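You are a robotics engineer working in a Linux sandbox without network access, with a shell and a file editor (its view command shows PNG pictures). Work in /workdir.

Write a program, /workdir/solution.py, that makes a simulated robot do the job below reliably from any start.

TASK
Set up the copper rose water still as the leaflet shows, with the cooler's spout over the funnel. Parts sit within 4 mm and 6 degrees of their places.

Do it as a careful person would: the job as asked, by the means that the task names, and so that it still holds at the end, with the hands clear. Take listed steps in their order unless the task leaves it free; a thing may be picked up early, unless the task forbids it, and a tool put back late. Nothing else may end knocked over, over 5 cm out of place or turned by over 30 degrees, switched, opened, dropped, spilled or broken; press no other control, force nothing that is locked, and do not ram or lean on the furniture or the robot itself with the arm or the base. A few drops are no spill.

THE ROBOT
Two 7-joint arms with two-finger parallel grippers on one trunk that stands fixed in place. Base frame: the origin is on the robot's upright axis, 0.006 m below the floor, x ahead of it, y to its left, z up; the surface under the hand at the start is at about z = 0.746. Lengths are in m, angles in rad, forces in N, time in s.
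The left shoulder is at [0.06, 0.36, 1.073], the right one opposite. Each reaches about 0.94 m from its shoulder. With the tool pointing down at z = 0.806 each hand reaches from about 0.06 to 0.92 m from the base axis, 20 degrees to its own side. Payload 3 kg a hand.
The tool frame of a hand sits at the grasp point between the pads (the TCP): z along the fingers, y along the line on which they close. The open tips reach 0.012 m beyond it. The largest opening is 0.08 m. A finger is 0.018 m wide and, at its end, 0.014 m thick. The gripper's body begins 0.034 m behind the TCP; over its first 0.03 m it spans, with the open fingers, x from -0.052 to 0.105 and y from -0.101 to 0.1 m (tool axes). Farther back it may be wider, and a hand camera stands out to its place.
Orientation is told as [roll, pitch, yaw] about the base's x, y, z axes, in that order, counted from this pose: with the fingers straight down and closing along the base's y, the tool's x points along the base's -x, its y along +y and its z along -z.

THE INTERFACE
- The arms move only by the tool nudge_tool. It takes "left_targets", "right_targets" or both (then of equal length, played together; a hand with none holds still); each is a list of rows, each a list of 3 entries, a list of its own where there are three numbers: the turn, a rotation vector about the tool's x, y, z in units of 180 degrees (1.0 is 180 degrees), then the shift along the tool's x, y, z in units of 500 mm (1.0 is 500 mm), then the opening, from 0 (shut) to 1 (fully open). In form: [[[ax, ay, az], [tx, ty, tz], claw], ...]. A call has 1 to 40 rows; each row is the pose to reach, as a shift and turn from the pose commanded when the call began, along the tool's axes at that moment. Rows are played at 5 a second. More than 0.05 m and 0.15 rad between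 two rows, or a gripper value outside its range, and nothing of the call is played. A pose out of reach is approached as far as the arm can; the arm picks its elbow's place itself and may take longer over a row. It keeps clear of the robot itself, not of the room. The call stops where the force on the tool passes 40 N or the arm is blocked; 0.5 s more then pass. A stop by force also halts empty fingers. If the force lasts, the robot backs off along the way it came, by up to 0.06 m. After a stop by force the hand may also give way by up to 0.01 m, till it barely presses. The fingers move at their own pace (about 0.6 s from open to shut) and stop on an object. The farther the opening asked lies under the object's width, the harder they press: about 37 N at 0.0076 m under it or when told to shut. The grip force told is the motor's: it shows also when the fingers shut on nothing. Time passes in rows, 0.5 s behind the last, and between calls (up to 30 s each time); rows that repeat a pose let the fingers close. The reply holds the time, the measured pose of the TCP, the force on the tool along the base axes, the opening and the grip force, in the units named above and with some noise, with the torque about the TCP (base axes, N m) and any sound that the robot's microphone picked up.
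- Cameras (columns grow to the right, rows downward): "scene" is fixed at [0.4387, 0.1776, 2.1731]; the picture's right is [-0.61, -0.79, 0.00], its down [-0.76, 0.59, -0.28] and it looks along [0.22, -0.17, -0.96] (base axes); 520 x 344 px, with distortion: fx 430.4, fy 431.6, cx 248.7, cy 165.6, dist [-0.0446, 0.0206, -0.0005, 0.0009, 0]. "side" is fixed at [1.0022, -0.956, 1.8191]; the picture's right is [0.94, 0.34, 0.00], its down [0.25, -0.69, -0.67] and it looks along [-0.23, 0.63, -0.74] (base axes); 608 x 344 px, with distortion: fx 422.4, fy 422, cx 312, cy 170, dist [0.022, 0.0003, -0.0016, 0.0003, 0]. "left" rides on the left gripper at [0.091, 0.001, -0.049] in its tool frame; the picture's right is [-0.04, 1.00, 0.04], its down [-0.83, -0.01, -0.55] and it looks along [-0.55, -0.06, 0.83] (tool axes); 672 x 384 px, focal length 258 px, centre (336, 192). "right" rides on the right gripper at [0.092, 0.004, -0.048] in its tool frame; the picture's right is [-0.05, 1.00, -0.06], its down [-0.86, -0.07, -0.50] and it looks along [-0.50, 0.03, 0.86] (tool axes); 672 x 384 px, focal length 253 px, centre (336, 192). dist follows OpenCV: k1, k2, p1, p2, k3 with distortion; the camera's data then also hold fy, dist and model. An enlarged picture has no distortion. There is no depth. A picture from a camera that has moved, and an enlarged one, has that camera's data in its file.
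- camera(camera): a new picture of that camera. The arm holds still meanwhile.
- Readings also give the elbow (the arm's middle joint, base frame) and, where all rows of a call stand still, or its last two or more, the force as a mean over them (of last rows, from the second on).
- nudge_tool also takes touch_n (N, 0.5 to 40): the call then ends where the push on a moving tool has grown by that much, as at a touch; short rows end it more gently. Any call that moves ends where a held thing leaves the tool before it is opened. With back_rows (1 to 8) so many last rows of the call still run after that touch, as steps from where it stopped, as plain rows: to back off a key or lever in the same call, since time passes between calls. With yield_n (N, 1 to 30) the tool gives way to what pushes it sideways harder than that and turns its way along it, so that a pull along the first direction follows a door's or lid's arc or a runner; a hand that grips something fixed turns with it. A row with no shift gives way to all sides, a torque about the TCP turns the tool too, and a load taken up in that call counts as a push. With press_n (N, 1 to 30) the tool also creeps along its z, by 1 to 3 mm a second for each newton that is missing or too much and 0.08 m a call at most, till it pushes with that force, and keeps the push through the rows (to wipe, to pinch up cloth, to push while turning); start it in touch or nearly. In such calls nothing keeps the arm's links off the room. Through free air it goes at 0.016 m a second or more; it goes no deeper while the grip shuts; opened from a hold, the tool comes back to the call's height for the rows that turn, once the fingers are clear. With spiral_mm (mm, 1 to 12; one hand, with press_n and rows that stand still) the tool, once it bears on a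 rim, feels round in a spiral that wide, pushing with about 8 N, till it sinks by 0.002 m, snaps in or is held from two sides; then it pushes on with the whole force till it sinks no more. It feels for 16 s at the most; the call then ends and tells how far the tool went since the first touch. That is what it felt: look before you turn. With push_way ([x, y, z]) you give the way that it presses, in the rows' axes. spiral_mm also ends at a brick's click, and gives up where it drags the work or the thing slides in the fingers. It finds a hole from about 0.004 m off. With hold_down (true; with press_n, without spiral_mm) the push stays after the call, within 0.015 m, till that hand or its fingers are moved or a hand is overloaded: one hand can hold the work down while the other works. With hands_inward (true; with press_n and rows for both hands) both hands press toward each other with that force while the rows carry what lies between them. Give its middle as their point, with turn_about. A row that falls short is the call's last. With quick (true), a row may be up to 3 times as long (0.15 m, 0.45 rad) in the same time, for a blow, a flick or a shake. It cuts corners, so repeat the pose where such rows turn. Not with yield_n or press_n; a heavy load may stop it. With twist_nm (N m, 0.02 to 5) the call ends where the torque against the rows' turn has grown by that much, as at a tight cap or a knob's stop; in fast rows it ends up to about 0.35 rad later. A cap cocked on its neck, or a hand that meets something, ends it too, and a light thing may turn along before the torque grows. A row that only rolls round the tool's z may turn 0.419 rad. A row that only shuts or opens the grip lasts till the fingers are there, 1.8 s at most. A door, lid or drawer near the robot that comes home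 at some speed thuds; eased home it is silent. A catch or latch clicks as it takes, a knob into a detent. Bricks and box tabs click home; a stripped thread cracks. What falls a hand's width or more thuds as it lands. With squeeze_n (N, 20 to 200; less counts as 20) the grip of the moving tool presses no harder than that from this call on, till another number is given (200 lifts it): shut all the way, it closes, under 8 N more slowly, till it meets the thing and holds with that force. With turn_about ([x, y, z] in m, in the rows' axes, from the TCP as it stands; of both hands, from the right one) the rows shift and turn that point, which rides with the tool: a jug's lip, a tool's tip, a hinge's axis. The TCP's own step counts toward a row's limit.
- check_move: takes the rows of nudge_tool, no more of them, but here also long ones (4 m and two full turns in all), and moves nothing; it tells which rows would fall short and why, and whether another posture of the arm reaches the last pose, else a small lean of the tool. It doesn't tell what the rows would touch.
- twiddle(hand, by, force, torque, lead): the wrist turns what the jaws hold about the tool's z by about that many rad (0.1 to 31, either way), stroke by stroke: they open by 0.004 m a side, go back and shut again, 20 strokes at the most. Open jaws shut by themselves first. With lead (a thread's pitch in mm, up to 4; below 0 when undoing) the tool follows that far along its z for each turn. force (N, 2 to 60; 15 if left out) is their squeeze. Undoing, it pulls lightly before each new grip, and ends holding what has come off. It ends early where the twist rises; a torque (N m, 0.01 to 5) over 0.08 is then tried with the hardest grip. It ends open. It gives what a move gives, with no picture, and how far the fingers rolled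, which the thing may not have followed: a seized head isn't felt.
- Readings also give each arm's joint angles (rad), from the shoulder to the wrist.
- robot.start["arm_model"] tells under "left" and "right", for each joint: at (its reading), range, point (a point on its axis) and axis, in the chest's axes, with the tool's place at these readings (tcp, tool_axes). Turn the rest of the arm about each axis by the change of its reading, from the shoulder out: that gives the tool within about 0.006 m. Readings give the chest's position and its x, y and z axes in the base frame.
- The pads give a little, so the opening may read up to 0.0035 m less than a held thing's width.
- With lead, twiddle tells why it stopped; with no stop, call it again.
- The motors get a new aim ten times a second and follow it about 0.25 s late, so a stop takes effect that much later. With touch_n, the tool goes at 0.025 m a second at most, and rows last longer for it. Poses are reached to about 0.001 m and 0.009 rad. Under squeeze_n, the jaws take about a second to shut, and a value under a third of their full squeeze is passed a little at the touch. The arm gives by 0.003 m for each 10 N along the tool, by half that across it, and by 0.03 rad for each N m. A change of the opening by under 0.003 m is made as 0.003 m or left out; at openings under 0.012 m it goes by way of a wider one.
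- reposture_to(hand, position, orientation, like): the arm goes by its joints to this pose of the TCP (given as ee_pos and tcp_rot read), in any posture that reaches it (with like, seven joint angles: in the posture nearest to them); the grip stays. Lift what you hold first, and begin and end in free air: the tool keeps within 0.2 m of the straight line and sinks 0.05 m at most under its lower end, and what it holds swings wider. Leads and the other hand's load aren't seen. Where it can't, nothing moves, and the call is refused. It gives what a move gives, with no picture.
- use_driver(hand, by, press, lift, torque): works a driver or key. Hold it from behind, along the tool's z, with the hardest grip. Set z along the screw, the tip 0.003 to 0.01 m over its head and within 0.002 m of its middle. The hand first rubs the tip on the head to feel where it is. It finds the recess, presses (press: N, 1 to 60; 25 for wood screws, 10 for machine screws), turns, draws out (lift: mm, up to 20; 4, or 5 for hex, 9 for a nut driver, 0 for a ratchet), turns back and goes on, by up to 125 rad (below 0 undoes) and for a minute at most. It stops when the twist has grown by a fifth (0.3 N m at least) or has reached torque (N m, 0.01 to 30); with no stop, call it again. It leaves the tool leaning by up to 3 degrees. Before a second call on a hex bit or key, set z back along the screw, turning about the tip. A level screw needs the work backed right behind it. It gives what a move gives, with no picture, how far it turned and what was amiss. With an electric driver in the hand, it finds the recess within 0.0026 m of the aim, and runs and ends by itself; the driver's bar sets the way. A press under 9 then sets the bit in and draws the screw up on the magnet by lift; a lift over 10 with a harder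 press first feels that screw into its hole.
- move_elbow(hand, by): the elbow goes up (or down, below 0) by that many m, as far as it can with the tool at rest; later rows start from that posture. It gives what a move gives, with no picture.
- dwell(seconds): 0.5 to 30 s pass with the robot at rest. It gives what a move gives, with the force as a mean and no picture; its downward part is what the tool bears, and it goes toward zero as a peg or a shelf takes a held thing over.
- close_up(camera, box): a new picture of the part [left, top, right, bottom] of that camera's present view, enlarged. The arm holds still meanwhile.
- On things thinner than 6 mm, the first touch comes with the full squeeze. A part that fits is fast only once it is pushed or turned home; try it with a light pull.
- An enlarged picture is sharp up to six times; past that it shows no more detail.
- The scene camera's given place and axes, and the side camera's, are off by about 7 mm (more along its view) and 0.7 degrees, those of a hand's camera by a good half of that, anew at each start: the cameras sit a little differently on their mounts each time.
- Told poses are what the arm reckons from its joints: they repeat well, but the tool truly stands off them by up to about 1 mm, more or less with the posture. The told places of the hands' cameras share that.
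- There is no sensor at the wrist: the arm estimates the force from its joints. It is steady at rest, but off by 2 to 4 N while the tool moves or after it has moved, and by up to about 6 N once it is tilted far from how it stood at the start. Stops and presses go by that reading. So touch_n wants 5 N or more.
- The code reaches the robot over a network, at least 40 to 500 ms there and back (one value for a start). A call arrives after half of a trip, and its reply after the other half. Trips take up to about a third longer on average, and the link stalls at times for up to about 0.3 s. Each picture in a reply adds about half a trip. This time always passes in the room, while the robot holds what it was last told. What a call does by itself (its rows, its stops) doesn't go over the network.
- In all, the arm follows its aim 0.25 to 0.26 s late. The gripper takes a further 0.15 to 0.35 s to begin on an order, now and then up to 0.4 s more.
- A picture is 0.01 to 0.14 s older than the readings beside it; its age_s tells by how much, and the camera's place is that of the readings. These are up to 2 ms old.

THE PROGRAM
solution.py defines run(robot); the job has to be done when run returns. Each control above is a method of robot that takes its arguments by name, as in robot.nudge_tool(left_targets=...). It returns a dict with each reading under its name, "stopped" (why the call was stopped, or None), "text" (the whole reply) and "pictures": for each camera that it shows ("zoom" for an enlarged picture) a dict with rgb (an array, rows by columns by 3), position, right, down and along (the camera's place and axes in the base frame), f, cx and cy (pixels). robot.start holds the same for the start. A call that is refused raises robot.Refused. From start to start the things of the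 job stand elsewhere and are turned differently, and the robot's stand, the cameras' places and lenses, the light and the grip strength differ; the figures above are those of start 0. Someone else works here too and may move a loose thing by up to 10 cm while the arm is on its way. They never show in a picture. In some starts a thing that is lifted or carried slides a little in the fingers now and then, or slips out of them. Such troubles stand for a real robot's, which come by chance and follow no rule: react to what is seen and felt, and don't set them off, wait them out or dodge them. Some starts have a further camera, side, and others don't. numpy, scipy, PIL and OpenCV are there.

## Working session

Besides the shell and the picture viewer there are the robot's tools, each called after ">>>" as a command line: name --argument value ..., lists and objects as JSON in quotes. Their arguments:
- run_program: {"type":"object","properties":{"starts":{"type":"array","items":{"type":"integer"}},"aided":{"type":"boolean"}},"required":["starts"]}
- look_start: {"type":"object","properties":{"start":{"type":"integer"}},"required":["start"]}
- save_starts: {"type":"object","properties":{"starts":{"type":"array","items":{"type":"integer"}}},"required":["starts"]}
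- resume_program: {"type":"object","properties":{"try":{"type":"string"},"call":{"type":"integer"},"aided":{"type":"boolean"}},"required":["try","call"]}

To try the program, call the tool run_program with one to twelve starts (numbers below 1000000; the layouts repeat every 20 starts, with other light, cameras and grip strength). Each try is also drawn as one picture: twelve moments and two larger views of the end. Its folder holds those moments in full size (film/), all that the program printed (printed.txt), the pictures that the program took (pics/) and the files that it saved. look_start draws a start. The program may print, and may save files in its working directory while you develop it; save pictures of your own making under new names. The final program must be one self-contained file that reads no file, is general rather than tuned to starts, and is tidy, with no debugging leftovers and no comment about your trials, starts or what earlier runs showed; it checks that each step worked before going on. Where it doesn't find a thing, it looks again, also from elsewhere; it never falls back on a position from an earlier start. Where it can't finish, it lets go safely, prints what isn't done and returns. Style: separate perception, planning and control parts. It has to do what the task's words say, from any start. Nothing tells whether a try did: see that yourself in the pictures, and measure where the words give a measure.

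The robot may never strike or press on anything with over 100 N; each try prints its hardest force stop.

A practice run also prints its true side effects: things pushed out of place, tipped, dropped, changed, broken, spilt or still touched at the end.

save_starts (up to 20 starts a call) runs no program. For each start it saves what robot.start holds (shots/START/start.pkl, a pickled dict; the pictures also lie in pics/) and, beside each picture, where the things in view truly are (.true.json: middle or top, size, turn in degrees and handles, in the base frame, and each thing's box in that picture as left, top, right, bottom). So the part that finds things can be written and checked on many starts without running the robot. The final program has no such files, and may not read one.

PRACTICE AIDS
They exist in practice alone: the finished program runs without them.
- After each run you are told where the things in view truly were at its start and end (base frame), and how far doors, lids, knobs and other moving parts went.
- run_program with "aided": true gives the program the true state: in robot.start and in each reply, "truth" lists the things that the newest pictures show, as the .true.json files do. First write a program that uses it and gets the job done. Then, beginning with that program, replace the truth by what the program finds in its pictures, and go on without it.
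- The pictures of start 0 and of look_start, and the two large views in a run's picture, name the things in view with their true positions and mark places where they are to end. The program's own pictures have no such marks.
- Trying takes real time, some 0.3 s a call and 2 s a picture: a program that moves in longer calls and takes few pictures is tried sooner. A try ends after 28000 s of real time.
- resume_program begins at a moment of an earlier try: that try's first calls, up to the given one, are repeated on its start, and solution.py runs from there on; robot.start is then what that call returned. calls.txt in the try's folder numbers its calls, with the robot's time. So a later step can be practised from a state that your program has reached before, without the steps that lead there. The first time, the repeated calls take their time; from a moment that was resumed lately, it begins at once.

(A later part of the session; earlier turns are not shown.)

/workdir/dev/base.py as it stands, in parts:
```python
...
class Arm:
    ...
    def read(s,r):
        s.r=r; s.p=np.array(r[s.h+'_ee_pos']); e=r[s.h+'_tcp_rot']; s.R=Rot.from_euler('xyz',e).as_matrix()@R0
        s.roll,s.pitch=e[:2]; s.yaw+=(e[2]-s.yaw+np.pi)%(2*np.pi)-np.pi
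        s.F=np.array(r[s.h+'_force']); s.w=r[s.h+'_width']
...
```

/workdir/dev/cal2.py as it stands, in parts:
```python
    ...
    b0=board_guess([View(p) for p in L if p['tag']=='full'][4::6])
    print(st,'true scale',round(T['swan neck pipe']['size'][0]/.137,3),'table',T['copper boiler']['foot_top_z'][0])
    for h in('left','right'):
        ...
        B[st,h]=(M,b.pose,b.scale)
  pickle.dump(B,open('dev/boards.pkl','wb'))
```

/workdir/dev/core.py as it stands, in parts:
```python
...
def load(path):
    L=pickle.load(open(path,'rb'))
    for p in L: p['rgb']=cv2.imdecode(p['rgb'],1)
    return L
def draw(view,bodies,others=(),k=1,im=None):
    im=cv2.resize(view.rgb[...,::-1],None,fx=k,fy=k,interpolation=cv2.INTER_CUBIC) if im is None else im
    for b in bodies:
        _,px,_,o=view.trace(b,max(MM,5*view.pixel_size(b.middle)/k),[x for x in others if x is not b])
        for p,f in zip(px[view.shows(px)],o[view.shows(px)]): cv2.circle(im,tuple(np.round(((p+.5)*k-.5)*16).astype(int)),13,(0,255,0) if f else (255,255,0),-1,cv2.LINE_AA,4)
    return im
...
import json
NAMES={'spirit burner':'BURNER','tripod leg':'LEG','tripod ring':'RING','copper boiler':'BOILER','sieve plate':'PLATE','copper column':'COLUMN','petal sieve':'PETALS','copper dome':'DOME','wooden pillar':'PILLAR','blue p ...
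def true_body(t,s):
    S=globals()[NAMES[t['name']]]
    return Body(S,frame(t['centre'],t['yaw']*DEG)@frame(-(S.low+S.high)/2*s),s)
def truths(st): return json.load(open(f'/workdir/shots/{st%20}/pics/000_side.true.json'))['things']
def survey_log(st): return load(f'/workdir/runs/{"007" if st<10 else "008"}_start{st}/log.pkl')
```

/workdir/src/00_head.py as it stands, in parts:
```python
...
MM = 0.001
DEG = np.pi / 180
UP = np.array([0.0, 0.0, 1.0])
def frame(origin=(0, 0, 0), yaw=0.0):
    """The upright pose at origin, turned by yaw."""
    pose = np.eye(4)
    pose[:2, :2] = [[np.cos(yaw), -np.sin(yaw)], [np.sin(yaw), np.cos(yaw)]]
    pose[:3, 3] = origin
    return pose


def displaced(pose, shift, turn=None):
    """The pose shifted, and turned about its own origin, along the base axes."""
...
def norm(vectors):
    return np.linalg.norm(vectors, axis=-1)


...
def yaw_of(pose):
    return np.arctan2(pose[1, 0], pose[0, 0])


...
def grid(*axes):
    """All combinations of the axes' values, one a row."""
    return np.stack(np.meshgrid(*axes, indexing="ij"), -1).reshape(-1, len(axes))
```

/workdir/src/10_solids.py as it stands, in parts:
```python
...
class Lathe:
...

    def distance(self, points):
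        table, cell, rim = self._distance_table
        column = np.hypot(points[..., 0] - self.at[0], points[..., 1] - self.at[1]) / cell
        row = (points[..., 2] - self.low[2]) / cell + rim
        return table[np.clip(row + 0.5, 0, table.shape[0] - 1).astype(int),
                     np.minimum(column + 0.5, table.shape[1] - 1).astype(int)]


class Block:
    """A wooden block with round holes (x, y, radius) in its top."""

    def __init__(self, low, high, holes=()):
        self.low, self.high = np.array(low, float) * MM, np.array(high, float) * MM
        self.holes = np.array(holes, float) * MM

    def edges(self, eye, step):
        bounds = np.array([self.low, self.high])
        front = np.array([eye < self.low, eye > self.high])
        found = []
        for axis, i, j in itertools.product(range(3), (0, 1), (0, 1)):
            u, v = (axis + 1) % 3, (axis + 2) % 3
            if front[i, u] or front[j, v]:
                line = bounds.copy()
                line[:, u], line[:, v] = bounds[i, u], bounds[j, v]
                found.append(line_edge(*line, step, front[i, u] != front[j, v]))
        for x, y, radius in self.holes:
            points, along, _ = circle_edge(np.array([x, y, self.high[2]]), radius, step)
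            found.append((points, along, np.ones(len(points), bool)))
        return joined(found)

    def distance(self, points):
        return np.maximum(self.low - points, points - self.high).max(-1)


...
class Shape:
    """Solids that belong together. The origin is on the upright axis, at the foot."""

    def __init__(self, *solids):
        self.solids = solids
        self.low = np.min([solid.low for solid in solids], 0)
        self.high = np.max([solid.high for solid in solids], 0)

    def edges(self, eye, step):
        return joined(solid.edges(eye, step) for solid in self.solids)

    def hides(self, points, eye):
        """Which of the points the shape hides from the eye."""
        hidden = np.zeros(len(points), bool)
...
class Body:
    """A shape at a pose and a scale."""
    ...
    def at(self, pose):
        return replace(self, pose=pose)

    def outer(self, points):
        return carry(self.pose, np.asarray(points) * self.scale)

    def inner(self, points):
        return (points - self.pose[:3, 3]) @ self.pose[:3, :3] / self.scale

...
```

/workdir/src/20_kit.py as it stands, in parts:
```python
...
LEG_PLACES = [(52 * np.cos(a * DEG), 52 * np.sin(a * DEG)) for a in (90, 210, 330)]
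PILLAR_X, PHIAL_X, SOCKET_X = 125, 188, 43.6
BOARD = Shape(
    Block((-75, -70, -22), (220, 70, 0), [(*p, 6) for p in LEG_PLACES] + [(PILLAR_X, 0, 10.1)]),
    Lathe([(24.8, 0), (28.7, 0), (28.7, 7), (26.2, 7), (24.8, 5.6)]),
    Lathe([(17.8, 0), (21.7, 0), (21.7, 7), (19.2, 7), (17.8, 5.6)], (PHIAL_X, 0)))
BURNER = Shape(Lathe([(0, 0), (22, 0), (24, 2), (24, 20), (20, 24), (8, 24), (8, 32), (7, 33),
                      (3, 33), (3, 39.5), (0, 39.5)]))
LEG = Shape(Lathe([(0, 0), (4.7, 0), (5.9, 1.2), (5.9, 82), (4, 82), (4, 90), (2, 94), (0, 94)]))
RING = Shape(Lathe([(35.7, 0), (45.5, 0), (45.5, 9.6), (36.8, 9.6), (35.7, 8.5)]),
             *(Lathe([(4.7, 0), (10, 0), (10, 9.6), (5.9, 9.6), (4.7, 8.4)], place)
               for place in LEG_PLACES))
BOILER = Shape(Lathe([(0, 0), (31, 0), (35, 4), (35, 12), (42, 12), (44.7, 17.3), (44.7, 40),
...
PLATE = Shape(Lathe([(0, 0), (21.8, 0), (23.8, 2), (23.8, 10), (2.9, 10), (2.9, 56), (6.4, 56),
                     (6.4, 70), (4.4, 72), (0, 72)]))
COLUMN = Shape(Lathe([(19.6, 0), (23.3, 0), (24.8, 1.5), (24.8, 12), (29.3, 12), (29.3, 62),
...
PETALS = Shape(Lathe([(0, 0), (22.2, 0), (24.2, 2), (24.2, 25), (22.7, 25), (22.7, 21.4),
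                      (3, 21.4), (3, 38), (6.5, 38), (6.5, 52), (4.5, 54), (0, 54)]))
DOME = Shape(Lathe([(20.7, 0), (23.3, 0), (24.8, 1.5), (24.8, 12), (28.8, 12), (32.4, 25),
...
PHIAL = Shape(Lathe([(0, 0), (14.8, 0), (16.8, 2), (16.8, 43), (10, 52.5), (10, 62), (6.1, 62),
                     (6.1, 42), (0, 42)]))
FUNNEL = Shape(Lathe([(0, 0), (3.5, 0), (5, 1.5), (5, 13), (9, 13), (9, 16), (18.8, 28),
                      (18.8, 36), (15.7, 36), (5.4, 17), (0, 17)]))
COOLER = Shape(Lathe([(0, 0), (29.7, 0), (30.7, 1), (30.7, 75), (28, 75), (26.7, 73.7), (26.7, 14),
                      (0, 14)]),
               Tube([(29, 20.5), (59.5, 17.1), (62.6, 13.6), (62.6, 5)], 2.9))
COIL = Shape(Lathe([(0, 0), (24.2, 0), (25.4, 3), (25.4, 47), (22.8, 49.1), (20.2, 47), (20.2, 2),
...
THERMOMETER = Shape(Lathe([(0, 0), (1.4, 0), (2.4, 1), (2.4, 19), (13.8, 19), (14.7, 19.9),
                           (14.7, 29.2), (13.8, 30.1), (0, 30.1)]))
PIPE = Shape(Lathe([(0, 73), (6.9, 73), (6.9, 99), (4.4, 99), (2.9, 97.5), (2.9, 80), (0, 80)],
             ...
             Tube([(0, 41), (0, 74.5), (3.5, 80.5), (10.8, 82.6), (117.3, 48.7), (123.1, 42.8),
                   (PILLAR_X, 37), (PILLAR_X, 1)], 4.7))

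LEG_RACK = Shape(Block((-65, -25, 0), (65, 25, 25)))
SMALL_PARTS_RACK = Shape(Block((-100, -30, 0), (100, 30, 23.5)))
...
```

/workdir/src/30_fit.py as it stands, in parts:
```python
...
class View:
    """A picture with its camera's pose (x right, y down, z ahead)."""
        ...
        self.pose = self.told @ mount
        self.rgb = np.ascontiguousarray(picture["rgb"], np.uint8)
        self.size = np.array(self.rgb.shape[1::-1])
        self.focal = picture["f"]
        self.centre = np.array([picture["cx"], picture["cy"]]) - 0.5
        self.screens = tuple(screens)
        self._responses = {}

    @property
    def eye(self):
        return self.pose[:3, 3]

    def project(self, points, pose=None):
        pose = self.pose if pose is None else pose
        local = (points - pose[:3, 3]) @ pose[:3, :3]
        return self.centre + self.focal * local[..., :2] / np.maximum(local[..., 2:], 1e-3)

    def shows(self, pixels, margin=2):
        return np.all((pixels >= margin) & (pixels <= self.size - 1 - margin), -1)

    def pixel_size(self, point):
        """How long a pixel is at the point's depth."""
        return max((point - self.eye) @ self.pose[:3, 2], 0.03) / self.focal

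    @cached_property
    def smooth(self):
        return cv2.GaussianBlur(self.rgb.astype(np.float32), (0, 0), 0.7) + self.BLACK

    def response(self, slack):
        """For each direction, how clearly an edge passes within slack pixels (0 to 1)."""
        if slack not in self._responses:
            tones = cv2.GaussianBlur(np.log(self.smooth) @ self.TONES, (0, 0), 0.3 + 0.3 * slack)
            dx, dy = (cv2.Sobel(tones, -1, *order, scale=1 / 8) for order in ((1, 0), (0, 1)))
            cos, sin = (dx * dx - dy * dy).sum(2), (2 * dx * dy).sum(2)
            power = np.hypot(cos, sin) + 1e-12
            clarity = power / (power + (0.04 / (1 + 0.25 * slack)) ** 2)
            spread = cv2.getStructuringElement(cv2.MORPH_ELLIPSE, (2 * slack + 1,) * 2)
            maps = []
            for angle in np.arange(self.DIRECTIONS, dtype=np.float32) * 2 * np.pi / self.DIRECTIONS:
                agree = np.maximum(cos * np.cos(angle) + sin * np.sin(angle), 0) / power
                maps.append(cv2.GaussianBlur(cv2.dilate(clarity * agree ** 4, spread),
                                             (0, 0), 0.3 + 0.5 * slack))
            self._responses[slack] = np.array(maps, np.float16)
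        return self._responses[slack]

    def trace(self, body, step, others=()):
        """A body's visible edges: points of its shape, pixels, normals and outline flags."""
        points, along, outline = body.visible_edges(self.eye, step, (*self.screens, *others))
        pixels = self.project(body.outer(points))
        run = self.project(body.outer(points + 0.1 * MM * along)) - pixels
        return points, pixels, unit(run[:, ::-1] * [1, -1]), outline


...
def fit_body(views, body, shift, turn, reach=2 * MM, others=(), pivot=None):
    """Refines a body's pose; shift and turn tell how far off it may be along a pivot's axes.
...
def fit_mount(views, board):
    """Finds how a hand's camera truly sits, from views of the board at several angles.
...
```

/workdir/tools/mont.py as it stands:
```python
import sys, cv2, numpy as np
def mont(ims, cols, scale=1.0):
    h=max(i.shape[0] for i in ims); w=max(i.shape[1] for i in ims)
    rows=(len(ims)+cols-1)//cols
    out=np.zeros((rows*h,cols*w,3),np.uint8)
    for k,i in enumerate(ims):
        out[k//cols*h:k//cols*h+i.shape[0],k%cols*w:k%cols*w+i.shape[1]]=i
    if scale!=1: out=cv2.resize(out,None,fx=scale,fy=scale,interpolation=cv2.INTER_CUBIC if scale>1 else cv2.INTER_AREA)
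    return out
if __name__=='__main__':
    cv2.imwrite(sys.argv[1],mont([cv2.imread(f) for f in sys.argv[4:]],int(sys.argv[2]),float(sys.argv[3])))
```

View /tmp/m.png

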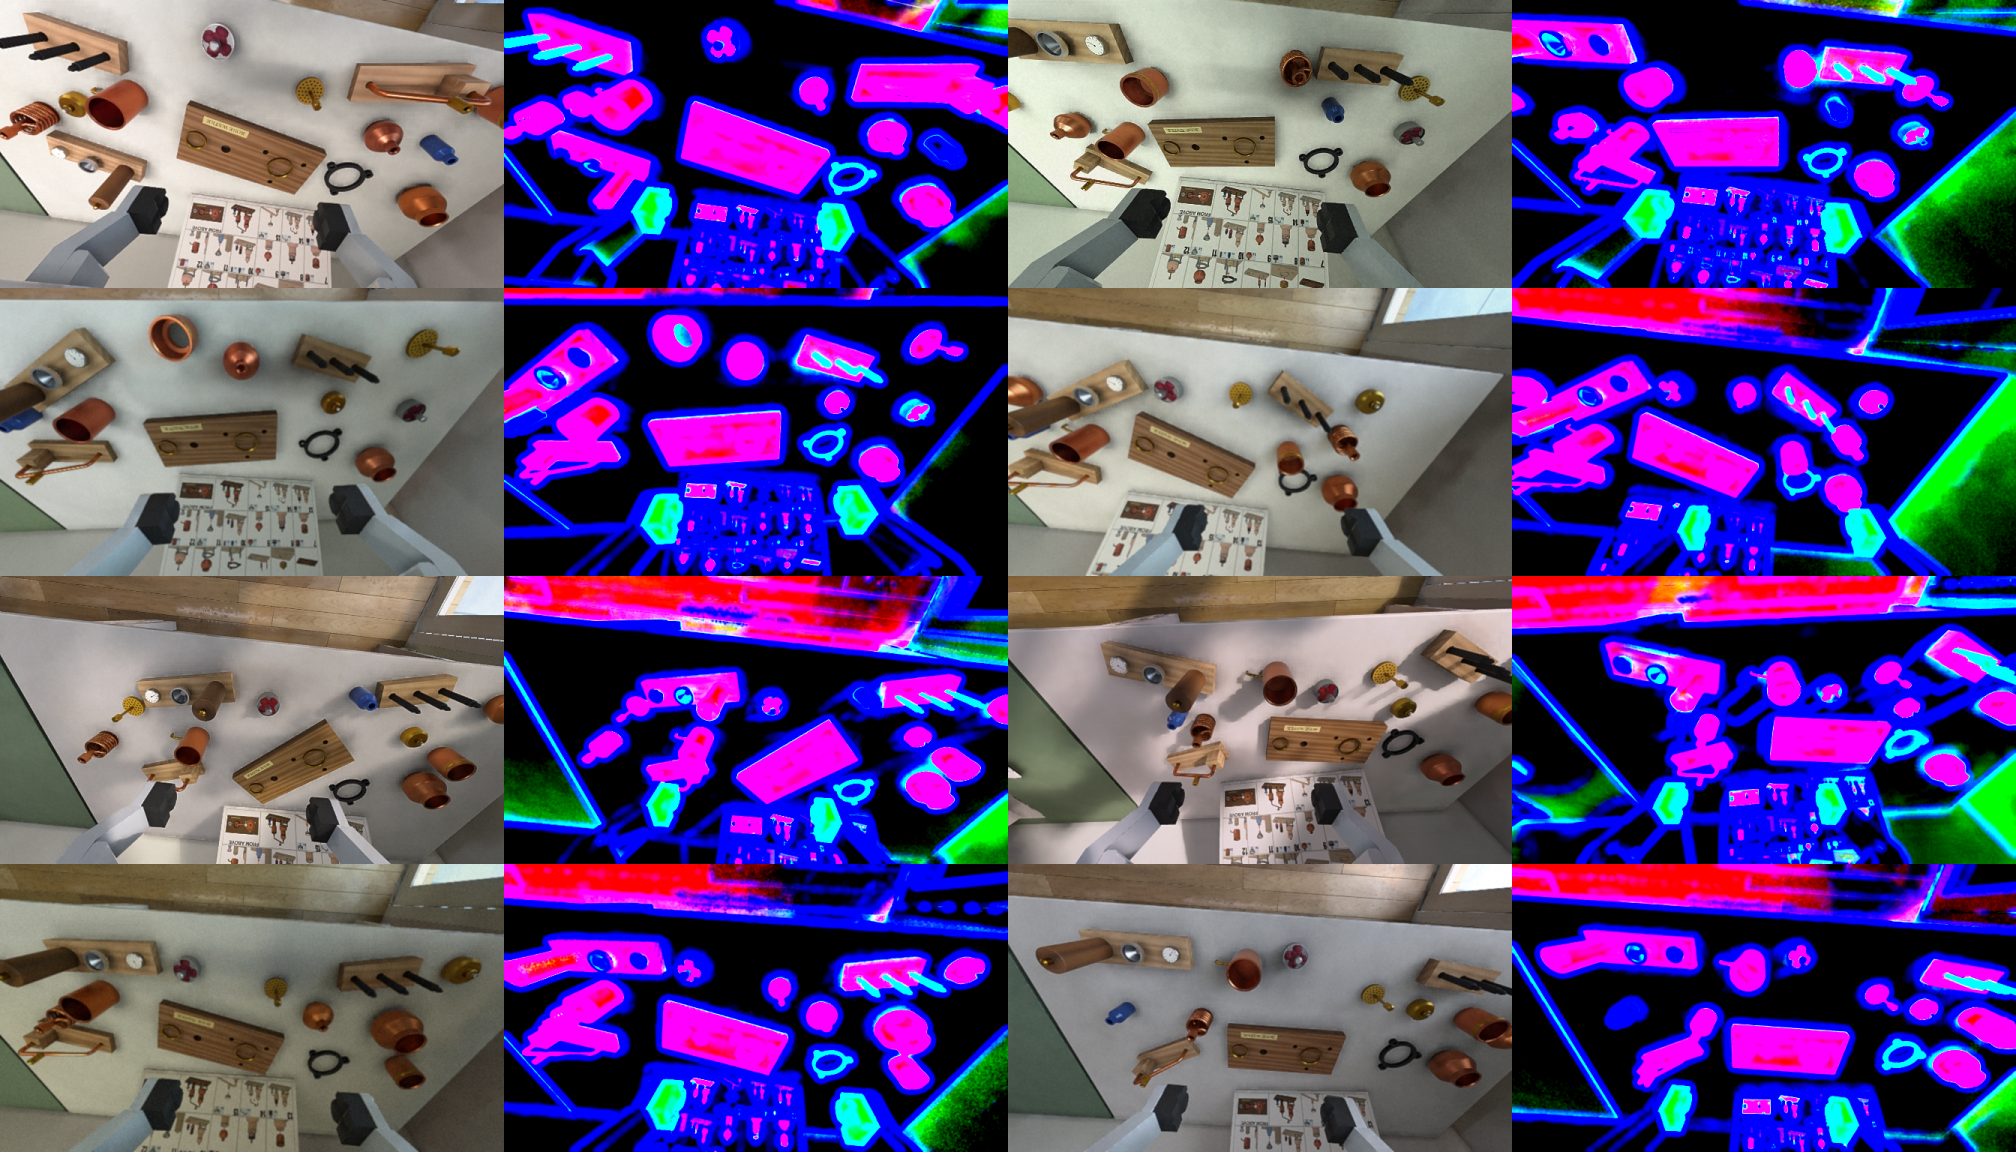

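```bash
cd /workdir && python3 - <<'E'
s=open('src/00_head.py').read()
s+='''

def ramp(value, zero, one):
    return np.clip((value - zero) / (one - zero), 0, 1)


def spread_over(reach, step):
    """Level shifts on a square grid round zero."""
    steps = np.arange(-round(reach / step), round(reach / step) + 1) * step
    return grid(steps, steps, [0.0])
'''
open('src/00_head.py','w').write(s)

s=open('src/10_solids.py').read()
s=s.replace('''        row = (points[..., 2] - self.low[2]) / cell + rim
        return table[np.clip(row + 0.5, 0, table.shape[0] - 1).astype(int),
                     np.minimum(column + 0.5, table.shape[1] - 1).astype(int)]
''','''        row = (points[..., 2] - self.low[2]) / cell + rim
        i, j = np.clip(row, 0, table.shape[0] - 1), np.minimum(column, table.shape[1] - 1)
        near = table[(i + 0.5).astype(int), (j + 0.5).astype(int)]
        return np.copysign(np.hypot(near, np.hypot(row - i, column - j) * cell), near)
''')
s=s.replace('''        return np.maximum(self.low - points, points - self.high).max(-1)
''','''        beyond = np.maximum(self.low - points, points - self.high)
        return norm(np.maximum(beyond, 0)) + np.minimum(beyond.max(-1), 0)
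''')
s=s.replace('"""A wooden block with','"""A block with')
s=s.replace('''    def __init__(self, *solids):
        self.solids = solids
''','''    def __init__(self, *solids, colour="warm", period=0):
        self.solids, self.colour, self.period = solids, colour, period * DEG
''')
s=s.replace('''    """Solids that belong together. The origin is on the upright axis, at the foot."""
''','''    """Solids that belong together. The origin is on the upright axis, at the foot.

    The shape looks alike when turned by its period; a round one has none.
    """
''')
s=s.replace('''    @cached_property
    def filling(self):
        """Points spread evenly through the shape."""
        points = grid(*(np.arange(a + MM, b, 2 * MM) for a, b in zip(self.low, self.high)))
        return points[np.min([solid.distance(points) for solid in self.solids], 0) <= 0]
''','''    def distance(self, points):
        return np.min([solid.distance(points) for solid in self.solids], 0)

    @cached_property
    def filling(self):
        """Points in the shape, ordered so that any first few are spread all over it."""
        points = grid(*(np.arange(a + MM, b, 2 * MM) for a, b in zip(self.low, self.high)))
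        points = points[self.distance(points) <= 0]
        points = points[::len(points) // 8000 + 1]
        chosen, gaps = [], np.full(len(points), np.inf)
        for _ in range(120):
            chosen.append(points[gaps.argmax()])
            gaps = np.minimum(gaps, norm(points - chosen[-1]))
        return np.array(chosen)
''')
s=s.replace('''    @property
    def origin(self):''','''    def distance(self, points):
        return self.shape.distance(self.inner(points)) * self.scale

    @property
    def origin(self):''')
open('src/10_solids.py','w').write(s)

s=open('src/20_kit.py').read()
s=s.replace("(17.8, 5.6)], (PHIAL_X, 0)))","(17.8, 5.6)], (PHIAL_X, 0)), period=360)")
s=s.replace("(3, 39.5), (0, 39.5)]))",'(3, 39.5), (0, 39.5)]), colour="brass")')
s=s.replace("(2, 94), (0, 94)]))",'(2, 94), (0, 94)]),\n            colour="dark")')
s=s.replace("for place in LEG_PLACES))",'for place in LEG_PLACES), colour="dark", period=120)')
s=s.replace("(4.4, 72), (0, 72)]))",'(4.4, 72), (0, 72)]), colour="brass")')
s=s.replace("(4.5, 54), (0, 54)]))",'(4.5, 54), (0, 54)]), colour="other")')
s=s.replace("(6.1, 42), (0, 42)]))",'(6.1, 42), (0, 42)]), colour="blue")')
s=s.replace("(5.4, 17), (0, 17)]))",'(5.4, 17), (0, 17)]), colour="other")')
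s=s.replace("(62.6, 5)], 2.9))",'(62.6, 5)], 2.9), period=360)')
s=s.replace("(0, 30.1)]))",'(0, 30.1)]), colour="other")')
s=s.replace("(PILLAR_X, 1)], 4.7))",'(PILLAR_X, 1)], 4.7), period=360)')
s=s[:s.index('LEG_RACK =')]+'''LEG_RACK = Shape(Block((-65, -25, 0), (65, 25, 25)), period=180)
SMALL_PARTS_RACK = Shape(Block((-100, -30, 0), (100, 30, 23.5)), period=180)
PIPE_RACK = Shape(Block((-22.5, -30, 0), (147.5, 30, 18)), Block((-17, -17, 18), (17, 17, 58)),
                  period=360)
'''
open('src/20_kit.py','w').write(s)

s=open('src/30_fit.py').read()
s=s.replace('''    def response(self, slack):''','''    @cached_property
    def unscreened(self):
        """1 where the picture shows the room, 0 where the hand or its load may hide it."""
        mask = np.zeros(self.rgb.shape[:2], np.uint8)
        for body in self.screens:
            for solid in body.shape.solids:
                corners = self.project(body.outer(grid(*zip(solid.low, solid.high))))
                cv2.fillConvexPoly(mask, cv2.convexHull(corners.astype(np.int32)), 1)
        return np.pad(1 - cv2.dilate(mask, np.ones((21, 21)))[1:-1, 1:-1], 1)

    def lookup(self, points):
        """The row and column at which each point shows, held within the picture."""
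        pixels = np.clip(self.project(points) + 0.5, 0, self.size - 1).astype(int)
        return pixels[..., 1], pixels[..., 0]

    def response(self, slack):''')
open('src/30_fit.py','w').write(s)
E
cat > src/40_search.py <<'E'
# ======================================================================================
# Perception: searching for things
# ======================================================================================


def edge_scores(views, body, shifts, slack, others=()):
    """For each shift of the body, the share of its edges that the pictures show nearby."""
    found, total = np.zeros(len(shifts)), np.zeros(len(shifts))
    step = norm(body.shape.high - body.shape.low) / 20
    for view in views:
        pixel = view.pixel_size(body.middle)
        if not view.shows(view.project(body.middle), -10 * step / pixel):
            continue
        points, _, normals, outline = view.trace(body, step, others)
        way = np.round(np.arctan2(normals[:, 1], normals[:, 0]) / np.pi * View.DIRECTIONS)
        rows, columns = view.lookup(shifts[:, None] + body.outer(points))
        response = view.response(int(2 ** np.clip(np.round(np.log2(slack / pixel)), 0, 3)))
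        weight = view.unscreened[rows, columns] * np.where(outline, 1, 0.4)
        found += np.sum(weight * response[way.astype(int) % View.DIRECTIONS, rows, columns], 1)
        total += weight.sum(1)
    return found / (total + 10)


def ranked(views, bodies, shifts, slack, others=()):
    """Each body at its best shift, with its score, the best first."""
    results = []
    for body in bodies:
        scores = edge_scores(views, body, shifts, slack, others)
        results.append((body.at(displaced(body.pose, shifts[scores.argmax()])), scores.max()))
    return sorted(results, key=lambda result: -result[1])


def turned_copies(body, step=10 * DEG):
    """The body in every turn about the upright through its middle that looks different."""
    period = body.shape.period if abs(body.pose[2, 2]) > 0.99 else 2 * np.pi
    return [body.at(frame(body.middle, yaw) @ frame(-body.middle) @ body.pose)
            for yaw in np.arange(0, max(period, step) - 1e-6, step)]


class Survey:
    """What wide views from several sides tell about the things on the table."""
    CELL, LAYER = 4 * MM, 8 * MM
    XS, YS = np.arange(0.44, 1.36, CELL), np.arange(-0.76, 0.68, CELL)
    COLOURS = ("warm", "brass", "blue", "dark", "other", "table")

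    def __init__(self, views, table):
        self.views, self.table = views, table
        self.maps = [self._colour_map(view) for view in views]
        self._layers = {}

    def _colour_map(self, view):
        """How well each pixel fits each colour, taking the table's as neutral."""
        tones = np.log(view.smooth - 25) @ View.TONES
        samples = view.lookup(spread_over(0.25, 0.01) * [0.7, 2, 1] + [0.75, 0, self.table])
        tones -= np.median(tones[samples][view.unscreened[samples] > 0], 0)
        light, vivid = tones[..., 0], np.hypot(tones[..., 1], tones[..., 2])
        hue = np.arctan2(tones[..., 2], tones[..., 1]) / DEG
        warm = ramp(vivid, 0.15, 0.3) * ramp(abs(hue - 55), 55, 40)
        brass = warm * ramp(hue, 45, 58)
        blue = ramp(vivid, 0.2, 0.4) * ramp(abs(hue + 122), 45, 30)
        dark = ramp(light, -0.3, -0.55) * ramp(vivid, 0.5, 0.35)
        busy = ramp(view.response(4).astype(np.float32).max(0), 0.3, 0.7)
        other = busy * (1 - 0.5 * np.maximum(warm, blue))
        table = (1 - np.maximum(busy, dark)) * ramp(vivid, 0.25, 0.15)
        return np.dstack([warm, brass, blue, dark, other, table]).astype(np.float32)

    def layer(self, colour, height):
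        """Over the table at one height: the share of the views that see the colour there."""
        level = int(max(height - self.table, 0) / self.LAYER)
        if level not in self._layers:
            points = grid(self.XS, self.YS, [self.table + (level + 0.5) * self.LAYER])
            votes, count = 0, 0.3
            for view, colours in zip(self.views, self.maps):
                pixels = view.lookup(points)
                seen = view.unscreened[pixels][:, None]
                votes, count = votes + colours[pixels] * seen, count + seen
            self._layers[level] = np.float16(votes / count).T.reshape(-1, len(self.XS), len(self.YS))
        return self._layers[level][self.COLOURS.index(colour)].astype(np.float32)

    def cells(self, points):
        return np.round((points[..., :2] - [self.XS[0], self.YS[0]]) / self.CELL).astype(np.int32)

    @cached_property
    def top(self):
        """The cells that belong to the table's top."""
        patches, _ = ndimage.label(ndimage.binary_opening(self.layer("table", 0) > 0.3, iterations=2))
        middle = patches[tuple(self.cells(spread_over(0.2, 0.01) * [0.7, 2, 1] + [0.75, 0, 0]).T)]
        bare = np.argwhere(np.isin(patches, middle[middle > 0]))[:, ::-1].astype(np.int32)
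        return cv2.fillConvexPoly(np.zeros(patches.shape, np.uint8), cv2.convexHull(bare), 1)

    def _likely_places(self, bodies, others, count):
        """Copies of the bodies where their colour is and the others are not."""
        free = cv2.dilate(self.top, np.ones((15, 15)))
        for other in others:
            cv2.fillConvexPoly(free, cv2.convexHull(
                self.cells(other.outer(other.shape.filling))[:, ::-1].copy()), 0)
        places = []
        for body in bodies:
            points = body.outer(body.shape.filling[:60]) - body.middle * (1 - UP)
            share = np.mean([np.roll(self.layer(body.shape.colour, point[2]) * free,
                                     -np.round(0.9 * point[:2] / self.CELL).astype(int), (0, 1))
                             for point in points], 0)
            for i, j in np.argwhere((share == cv2.dilate(share, np.ones((9, 9)))) & (share > 0.3)):
                places.append((share[i, j], body, [self.XS[i], self.YS[j], 0]))
        places.sort(key=lambda place: -place[0])
        return [(body.at(displaced(body.pose, place - body.middle * (1 - UP))), share)
                for share, body, place in places[:count]]

    def find(self, body, others=(), slack=3 * MM):
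        """Where on the table, turned any way, the body may be: bodies and scores, best first."""
        copies = turned_copies(body)
        results = []
        for guess, share in self._likely_places(copies, others, 12 + len(copies)):
            (guess, score), = ranked(self.views, [guess], spread_over(15 * MM, slack), slack)
            results.append((guess, score * share, share))
        results.sort(key=lambda result: -result[1])
        fits = []
        for guess, _, share in results[:3]:
            turn = (0, 0, 0.1 * (len(copies) > 1))
            guess, _ = fit_body(self.views, guess, (0.005, 0.005, 0), turn, 2 * slack, others,
                                frame(guess.middle))
            fits.append((guess, share * edge_scores(self.views, guess, np.zeros((1, 3)), MM, others)[0]))
        return sorted(fits, key=lambda fit: -fit[1])
E
cat > src/25_robot.py <<'E'
# ======================================================================================
# Models: the robot
# ======================================================================================

FINGER = Shape(Block((-9, 0, -9), (9, 14, 12)), Block((-10, 4, -22), (10, 20, -9)),
               Block((-10.5, 10, -38), (10.5, 27, -22)))


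def fingers(tool, width):
    return [Body(FINGER, tool @ frame(yaw=yaw) @ frame((0, width / 2, 0))) for yaw in (0, np.pi)]
E
cat >> dev/core.py <<'E'
def mkview(p,M=np.eye(4)):
    pos,R,w,_=p['arms'][p['cam']]; T=frame(pos); T[:3,:3]=R
    return View(p,M,fingers(T,w))
E
cat > dev/cal3.py <<'E'
from core import *
import time
B={}
for st in range(20):
    L=survey_log(st); T={t['name']:t for t in truths(st)}
    print(st,'true scale',round(T['swan neck pipe']['size'][0]/.137,3),'table',T['copper boiler']['foot_top_z'][0])
    for h in('left','right'):
        t=time.time()
        S=Survey([mkview(p) for p in L if p['tag']=='full' and p['cam']==h],.742)
        R=S.find(Body(BOARD,frame([0,0,.742+.021]),.96),slack=5*MM)
        V=[mkview(p) for p in L if p['tag']=='cal' and p['cam']==h]; t1=time.time()
        M,b,q=fit_mount(V,R[0][0])
        print('  ',h[0],np.array([r[1] for r in R]),(R[0][0].middle-b.middle)*1e3,round(yaw_of(R[0][0].pose)/DEG),M[:3,3]*1e3,b.origin*1e3-[0,0,22*b.scale],round(yaw_of(b.pose)/DEG,2),round(b.scale,4),round(q,2),round(t1-t,1),round(time.time()-t1,1))
        B[st,h]=(M,b.pose,b.scale)
pickle.dump(B,open('dev/boards.pkl','wb'))
E
python3 dev/cal3.py
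```

```text
0 true scale 0.956 table 0.746
   l [0.8  0.77 0.45] [ 1.55 -1.28 -3.13] -86 [ 0.08 -0.04  1.16] [805.11  -1.04 745.03] -85.79 0.9586 0.91 2.5 0.2
   r [0.46 0.42 0.32] [ 1.86  3.57 -3.78] -89 [ 0.13 -3.41  0.26] [803.89  -1.26 745.71] -85.81 0.9568 0.89 2.4 0.2
1 true scale 1.0 table 0.744
   l [0.64 0.57 0.42] [ 0.89  1.8  -1.79] -107 [ 2.2  -0.17 -2.03] [825.65 -62.1  743.16] -107.09 0.9949 0.93 2.5 0.2
   r [0.61 0.6  0.6 ] [-1.88 -2.97 -2.06] -107 [-2.02  2.67 -2.56] [824.54 -62.01 743.43] -107.06 0.9954 0.89 2.3 0.2
2 true scale 0.964 table 0.744
   l [0.75 0.71 0.43] [-0.57  4.43 -0.83] -96 [-0.65  0.33 -6.77] [825.83 -46.16 742.67] -96.65 0.9621 0.9 2.4 0.2
   r [0.64 0.61 0.4 ] [-0.26 -2.78 -1.18] -97 [ 2.81 -0.16 -8.19] [825.77 -45.95 743.  ] -96.54 0.9638 0.92 2.5 0.2
3 true scale 0.927 table 0.734
   l [0.45 0.39 0.33] [-2.89  1.92  7.29] -104 [-4.36 -1.2   1.11] [824.98   6.31 735.08] -104.03 0.9265 0.91 2.6 0.2
   r [0.43 0.39 0.31] [ 1.71 -5.48  6.11] -104 [ 3.98 -3.44 -3.28] [824.39   5.79 736.27] -104.08 0.9258 0.93 2.7 0.2
4 true scale 0.971 table 0.739
   l [0.52 0.43 0.39] [-4.7  7.7  2.1] -99 [-1.5  -1.02  1.51] [836.12 -48.26 739.59] -97.22 0.9727 0.93 2.7 0.2
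   r [0.67 0.64 0.41] [ 0.61 -3.45  1.39] -97 [ 2.23  2.13 -0.96] [834.93 -47.31 740.32] -97.17 0.9718 0.85 2.4 0.2
5 true scale 0.949 table 0.731
   l [0.44 0.32 0.31] [-4.71 10.01 11.21] -91 [ 0.48 -0.41  1.73] [799.01  -2.21 730.88] -90.9 0.946 0.9 2.5 0.2
   r [0.44 0.32 0.29] [-6.68 -7.95 11.67] -90 [ 2.5  -1.86  6.13] [799.12  -2.38 730.41] -90.89 0.9464 0.93 2.4 0.2
6 true scale 0.978 table 0.735
   l [0.57 0.56 0.55] [-2.91  1.19  6.87] -86 [ 3.59  0.44 13.48] [795.61  -4.13 734.77] -83.96 0.9764 0.94 2.5 0.2
   r [0.58 0.58 0.4 ] [-4.35 -6.11  5.94] -84 [  1.39  -2.07 -10.19] [795.17  -3.48 735.7 ] -83.9 0.9769 0.94 2.3 0.2
7 true scale 0.985 table 0.741
   l [0.63 0.59 0.59] [ 1.89  2.85 -1.25] -83 [ 2.23 -1.44  1.03] [816.46 139.89 742.77] -83.18 0.9846 0.92 2.3 0.2
   r [0.47 0.41 0.33] [ 1.71  3.9  -0.08] -81 [ 1.59 -1.87  4.73] [815.84 141.95 741.63] -82.86 0.9825 0.8 2.5 0.2
8 true scale 0.927 table 0.744
   l [0.67 0.65 0.36] [ 2.79 -5.94 -0.88] -75 [ 3.66 -1.34  2.93] [756.91 -49.52 743.27] -75.63 0.9245 0.88 2.4 0.2
   r [0.45 0.44 0.31] [ 1.71  5.01 -1.32] -73 [-4.03 -4.06  3.83] [756.21 -48.63 743.73] -75.56 0.9234 0.86 2.4 0.2
9 true scale 0.971 table 0.743
   l [0.7  0.69 0.43] [-0.1  -4.35 -1.2 ] -105 [-2.16  1.06  6.94] [803.31 -56.45 742.99] -104.72 0.9658 0.92 2.5 0.2
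   r [0.64 0.63 0.41] [ 3.43  1.1  -1.88] -104 [ 4.12 -2.44 -0.11] [802.06 -57.18 743.66] -104.63 0.9667 0.91 2.5 0.2
10 true scale 0.978 table 0.74
   l [0.62 0.38 0.38] [-2.71 -1.66  0.82] -81 [3.92 0.27 2.27] [755.01  29.89 740.8 ] -80.86 0.9776 0.92 2.4 0.2
   r [0.6  0.37 0.37] [-4.91 -4.35  2.  ] -80 [-1.72  0.81 -4.04] [754.72  30.03 739.65] -80.8 0.9757 0.88 2.3 0.2
11 true scale 0.949 table 0.731
   l [0.41 0.32 0.29] [-0.66  9.55 11.45] -119 [ 1.12  1.01 -4.01] [847.38 -53.28 730.66] -119.1 0.9443 0.9 2.5 0.2
   r [0.44 0.3  0.28] [-3.38 -5.38 12.  ] -120 [ 3.43 -3.77  0.91] [847.62 -54.1  730.09] -119.21 0.945 0.87 2.2 0.2
12 true scale 0.978 table 0.731
   l [0.51 0.4  0.37] [-5.44  4.13  9.91] -89 [-1.99  0.93  9.94] [805.21  23.18 731.77] -87.53 0.9742 0.87 2.4 0.2
   r [0.4  0.35 0.32] [ -3.25 -10.03  10.79] -88 [-1.22  1.88  3.87] [803.76  24.36 730.88] -87.45 0.9742 0.92 2.3 0.2
13 true scale 0.985 table 0.745
   l [0.71 0.55 0.43] [ 1.7   1.68 -2.62] -107 [ 1.96  0.1  -2.45] [777.9  -10.71 744.17] -107.68 0.9832 0.92 2.4 0.2
   r [0.42 0.42 0.31] [  4.98   5.34 -10.15] -108 [3.19 1.22 0.96] [778.68 -10.69 751.7 ] -107.65 0.9828 0.79 2.5 0.2
14 true scale 0.978 table 0.748
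   l [0.6  0.6  0.59] [ 4.68 -6.31 -4.47] -121 [ 1.64 -0.01  5.12] [840.66 -99.83 746.11] -120.78 0.9769 0.88 2.5 0.2
   r [0.66 0.4  0.37] [ 1.09 -1.87 -6.75] -121 [ 1.54 -0.51 -6.74] [ 841.58 -100.78  748.38] -120.91 0.9773 0.82 2.4 0.2
15 true scale 0.934 table 0.739
   l [0.47 0.45 0.29] [ 0.55 -0.99  1.78] -47 [-1.06  1.22 -1.92] [797.54  30.33 740.58] -44.7 0.9268 0.91 2.4 0.2
   r [0.37 0.35 0.28] [ -7.75 -12.52   5.44] -46 [  3.73  -1.96 -12.89] [799.55  29.14 736.87] -44.76 0.9307 0.91 2.4 0.2
16 true scale 0.934 table 0.745
   l [0.47 0.46 0.32] [ 1.81  0.7  -3.53] -85 [-3.99 -4.07 -7.72] [838.77  98.81 745.77] -83.27 0.9355 0.89 2.4 0.2
   r [0.59 0.59 0.36] [ 3.69 -0.55 -2.63] -84 [ 1.58 -3.59 -3.06] [838.23  99.94 744.88] -83.18 0.9341 0.88 2.5 0.2
17 true scale 0.949 table 0.743
   l [0.79 0.79 0.79] [ 1.28 -0.42 -1.81] -91 [2.71 0.08 1.66] [828.91 120.43 743.84] -91.53 0.9499 0.9 2.4 0.2
   r [0.59 0.42 0.42] [ 3.11 -0.43 -6.52] -92 [ 1.48  3.89 -6.39] [831.83 116.59 748.58] -91.61 0.9479 0.64 2.6 0.2
18 true scale 0.949 table 0.75
   l [0.4  0.39 0.3 ] [  8.16  -7.52 -22.33] -106 [  1.03   5.74 -12.14] [848.35  15.88 764.33] -104.26 0.9516 0.57 2.4 0.2
   r [0.39 0.36 0.29] [ 11.69   6.5  -24.89] -103 [ 4.9   6.62 -5.6 ] [842.73  12.27 766.91] -104.57 0.9501 0.7 2.6 0.2
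19 true scale 0.949 table 0.734
   l [0.59 0.38 0.38] [0.28 2.95 9.11] -88 [-0.24 -5.83  0.79] [830.72  13.25 733.01] -88.86 0.944 0.9 2.4 0.2
   r [0.5  0.36 0.32] [ 0.75 -4.18  8.18] -90 [ 1.79 -2.25 -2.55] [830.98  12.7  733.92] -88.95 0.9445 0.87 2.5 0.2
```

```bash
cd /workdir && python3 - <<'E'
s=open('dev/cal3.py').read()
s=s.replace("M,b,q=fit_mount(V,R[0][0])","g=R[0][0]; M,b,q=max((fit_mount(V,Body(BOARD,displaced(g.pose,dz*UP),s)) for dz in np.arange(-2,3)*.006 for s in(.93,.96,.99)),key=lambda r:r[2])")
s=s.replace("        print('  ',h[0]","        if q<.86 or abs(b.origin[2]-.022*b.scale-T['copper boiler']['foot_top_z'][0])>.0015: print(st,T['copper boiler']['foot_top_z'][0],h[0]").replace("    print(st,'true","    #")
open('dev/cal3.py','w').write(s)
E
python3 dev/cal3.py
cat > dev/det.py <<'E'
from core import *
import time
B=pickle.load(open('dev/boards.pkl','rb'))
ims=[]
for st in map(int,sys.argv[2:]):
    L=survey_log(st); t0=time.time()
    board=Body(BOARD,B[st,'left'][1],(B[st,'left'][2]+B[st,'right'][2])/2); s=board.scale; z=board.origin[2]-.022*s
    T={NAMES[t['name']]:true_body(t,s) for t in truths(st)}
    S=Survey([mkview(p,B[st,p['cam']][0]) for p in L if p['tag']=='full'],z)
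    known={'BOARD':board}; out=[]
    for n in 'BOILER SMALL_PARTS_RACK PIPE_RACK LEG_RACK COOLER COLUMN DOME COIL BURNER PLATE PHIAL RING PETALS'.split():
        R=S.find(Body(globals()[n],frame([0,0,z]),s),list(known.values())); b=R[0][0]; known[n]=b
        second=max([r[1] for r in R if norm(r[0].middle-b.middle)>.02]+[0])
        e=norm((b.origin-T[n].origin)[:2])*1e3 if n in T else 0
        out.append(f'{n[:5].lower()} {R[0][1]*100:.0f}/{second*100:.0f}'+(f' ERR{e:.0f}' if e>3 else ''))
    print(st,round(time.time()-t0),' '.join(out),flush=True)
    pickle.dump({n:b.pose for n,b in known.items()},open(f'dev/known{st}.pkl','wb'))
E
(python3 dev/det.py a 0 1 2 3 4 5 6 7 8 9 > /tmp/a.txt & python3 dev/det.py b 10 11 12 13 14 15 16 17 18 19 > /tmp/b.txt; wait; cat /tmp/a.txt /tmp/b.txt)
```

```text
3 0.734 r [0.43 0.39 0.31] [ 1.71 -5.48  6.14] -104 [ 3.98 -3.47 -3.25] [824.39   5.79 736.23] -104.08 0.9258 0.93 2.8 2.9
4 0.739 r [0.67 0.64 0.41] [ 0.61 -3.45  1.4 ] -97 [ 2.23  2.12 -0.96] [834.94 -47.31 740.31] -97.17 0.9719 0.85 2.7 2.9
7 0.741 l [0.63 0.59 0.59] [ 1.89  2.85 -1.25] -83 [ 2.23 -1.44  1.03] [816.46 139.89 742.77] -83.18 0.9846 0.92 3.0 3.1
7 0.741 r [0.47 0.41 0.33] [ 1.71  3.9  -0.1 ] -81 [ 1.59 -1.86  4.7 ] [815.85 141.96 741.65] -82.86 0.9825 0.8 3.1 3.0
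14 0.748 l [0.6  0.6  0.59] [ 4.68 -6.31 -4.49] -121 [ 1.64 -0.    5.11] [840.66 -99.83 746.13] -120.78 0.9769 0.88 2.9 3.0
14 0.748 r [0.66 0.4  0.37] [ 1.09 -1.87 -6.82] -121 [ 1.54 -0.47 -6.79] [ 841.57 -100.78  748.45] -120.91 0.9773 0.82 2.7 2.9
15 0.739 l [0.47 0.45 0.29] [ 0.56 -1.    1.72] -47 [-1.08  1.24 -1.97] [797.53  30.34 740.64] -44.7 0.9268 0.91 2.7 2.9
15 0.739 r [0.37 0.35 0.28] [ -7.75 -12.52   5.46] -46 [  3.72  -1.98 -12.87] [799.55  29.14 736.84] -44.76 0.9307 0.91 2.8 2.9
18 0.75 l [0.4  0.39 0.3 ] [ 11.17  -6.22 -25.31] -106 [  0.23   4.33 -15.4 ] [845.36  14.37 767.35] -104.32 0.9489 0.67 2.5 2.8
0 16 boile 76/40 small 58/52 pipe_ 66/0 leg_r 61/0 coole 83/0 colum 78/32 dome 74/41 coil 71/22 burne 66/31 plate 56/6 phial 72/0 ring 56/0 petal 34/27 ERR781
1 17 boile 80/41 small 63/55 pipe_ 71/0 leg_r 65/29 coole 84/0 colum 81/36 dome 79/40 coil 73/24 burne 45/40 plate 71/5 phial 68/4 ring 57/0 petal 64/29
2 17 boile 79/43 small 59/44 pipe_ 61/0 leg_r 62/0 coole 81/0 colum 80/35 dome 74/43 coil 74/16 burne 65/36 plate 68/10 phial 66/0 ring 57/0 petal 30/30 ERR379
3 16 boile 81/40 small 61/52 pipe_ 71/0 leg_r 65/41 coole 84/0 colum 82/34 dome 75/42 coil 72/21 burne 65/41 plate 65/0 phial 74/12 ring 57/0 petal 62/30
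4 15 boile 79/42 small 61/52 pipe_ 67/0 leg_r 63/0 coole 80/80 colum 74/32 dome 74/39 coil 69/19 burne 66/39 plate 63/0 phial 73/0 ring 56/0 petal 59/33
5 17 boile 81/41 small 61/51 pipe_ 68/0 leg_r 67/0 coole 82/0 colum 74/31 dome 73/41 coil 71/19 burne 66/42 plate 67/9 phial 63/0 ring 50/0 petal 31/27 ERR432
6 17 boile 80/41 small 57/48 pipe_ 70/0 leg_r 59/41 coole 84/0 colum 83/38 dome 75/43 coil 75/17 burne 62/38 plate 67/7 phial 72/0 ring 59/0 petal 62/34
7 17 boile 78/41 small 51/38 pipe_ 65/0 leg_r 54/0 coole 81/0 colum 80/33 dome 67/39 coil 69/17 burne 55/37 plate 65/10 phial 63/0 ring 56/0 petal 61/33
8 15 boile 77/38 small 56/47 pipe_ 66/0 leg_r 49/27 coole 82/0 colum 79/32 dome 74/39 coil 65/17 burne 64/35 plate 60/0 phial 69/0 ring 54/0 petal 30/30 ERR464
9 17 boile 80/40 small 45/42 pipe_ 34/29 leg_r 66/0 coole 84/0 colum 80/30 dome 70/38 coil 69/19 burne 67/32 plate 64/12 phial 64/8 ring 57/0 petal 60/31
10 16 boile 81/38 small 54/52 pipe_ 68/0 leg_r 65/0 coole 80/76 colum 82/36 dome 74/44 coil 73/21 burne 61/40 plate 68/5 phial 67/0 ring 57/0 petal 57/33
11 16 boile 79/42 small 51/48 pipe_ 39/22 leg_r 45/22 coole 84/0 colum 81/36 dome 76/40 coil 72/19 burne 62/42 plate 71/7 phial 74/11 ring 56/0 petal 58/31
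12 16 boile 78/42 small 56/55 pipe_ 72/0 leg_r 61/0 coole 84/0 colum 80/31 dome 76/35 coil 64/17 burne 63/38 plate 65/0 phial 47/0 ring 55/0 petal 64/29
13 18 boile 81/38 small 57/41 pipe_ 58/0 leg_r 60/0 coole 79/0 colum 82/34 dome 73/43 coil 71/19 burne 64/30 plate 54/6 phial 75/7 ring 57/0 petal 61/33
14 17 boile 71/40 small 55/49 pipe_ 66/0 leg_r 55/24 coole 79/76 colum 81/33 dome 65/42 coil 64/17 burne 55/35 plate 60/9 phial 42/0 ring 50/0 petal 59/30
15 16 boile 76/46 small 55/42 pipe_ 64/0 leg_r 56/28 coole 82/0 colum 75/32 dome 71/44 coil 67/21 burne 64/35 plate 65/10 phial 63/0 ring 55/0 petal 34/31 ERR488
16 17 boile 77/44 small 57/41 pipe_ 67/0 leg_r 56/0 coole 82/0 colum 78/33 dome 69/41 coil 70/20 burne 56/38 plate 63/12 phial 69/4 ring 52/0 petal 55/28
17 17 boile 79/42 small 57/54 pipe_ 70/0 leg_r 66/0 coole 84/0 colum 80/34 dome 70/44 coil 71/21 burne 65/43 plate 71/13 phial 64/13 ring 59/0 petal 34/33 ERR314
18 16 boile 56/29 ERR3 small 40/35 pipe_ 46/0 leg_r 43/27 coole 47/0 ERR4 colum 54/26 ERR4 dome 49/35 coil 41/16 ERR3 burne 54/22 plate 34/8 phial 26/0 ring 26/0 ERR4 petal 42/23 ERR3
19 15 boile 79/40 small 56/56 pipe_ 44/27 leg_r 54/27 coole 83/0 colum 80/40 dome 73/44 coil 74/19 burne 66/43 plate 71/0 phial 70/0 ring 60/0 petal 33/30 ERR489
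```

```bash
cd /workdir && cat > /tmp/v.py <<'E'
import sys,time; sys.path.insert(0,'dev')
from core import *
B=pickle.load(open('dev/boards.pkl','rb'))
st=18; L=survey_log(st); ims=[]
for h in ('left','right'):
    M,P,s=B[st,h]; print(M[:3,3],P[:3,3],s)
    for p in [p for p in L if p['tag']=='cal' and p['cam']==h][:5:1 if h=='left' else 4]:
        ims.append(draw(mkview(p,M),[Body(BOARD,P,s)]))
for p in [p for p in L if p['tag']=='full'][2:6:3]:
    v=mkview(p,B[st,'left'][0]); im=draw(View(p,B[st,'left'][0]),v.screens); im[v.unscreened==0]//=2; ims.append(im)
cv2.imwrite('/tmp/m.png',mont(ims,3))
E
python3 /tmp/v.py
```

```text
[ 0.    0.   -0.02] [0.85 0.01 0.79] 0.9488683526590077
[ 0.01 -0.    0.01] [0.84 0.01 0.77] 0.9492542045702677
```

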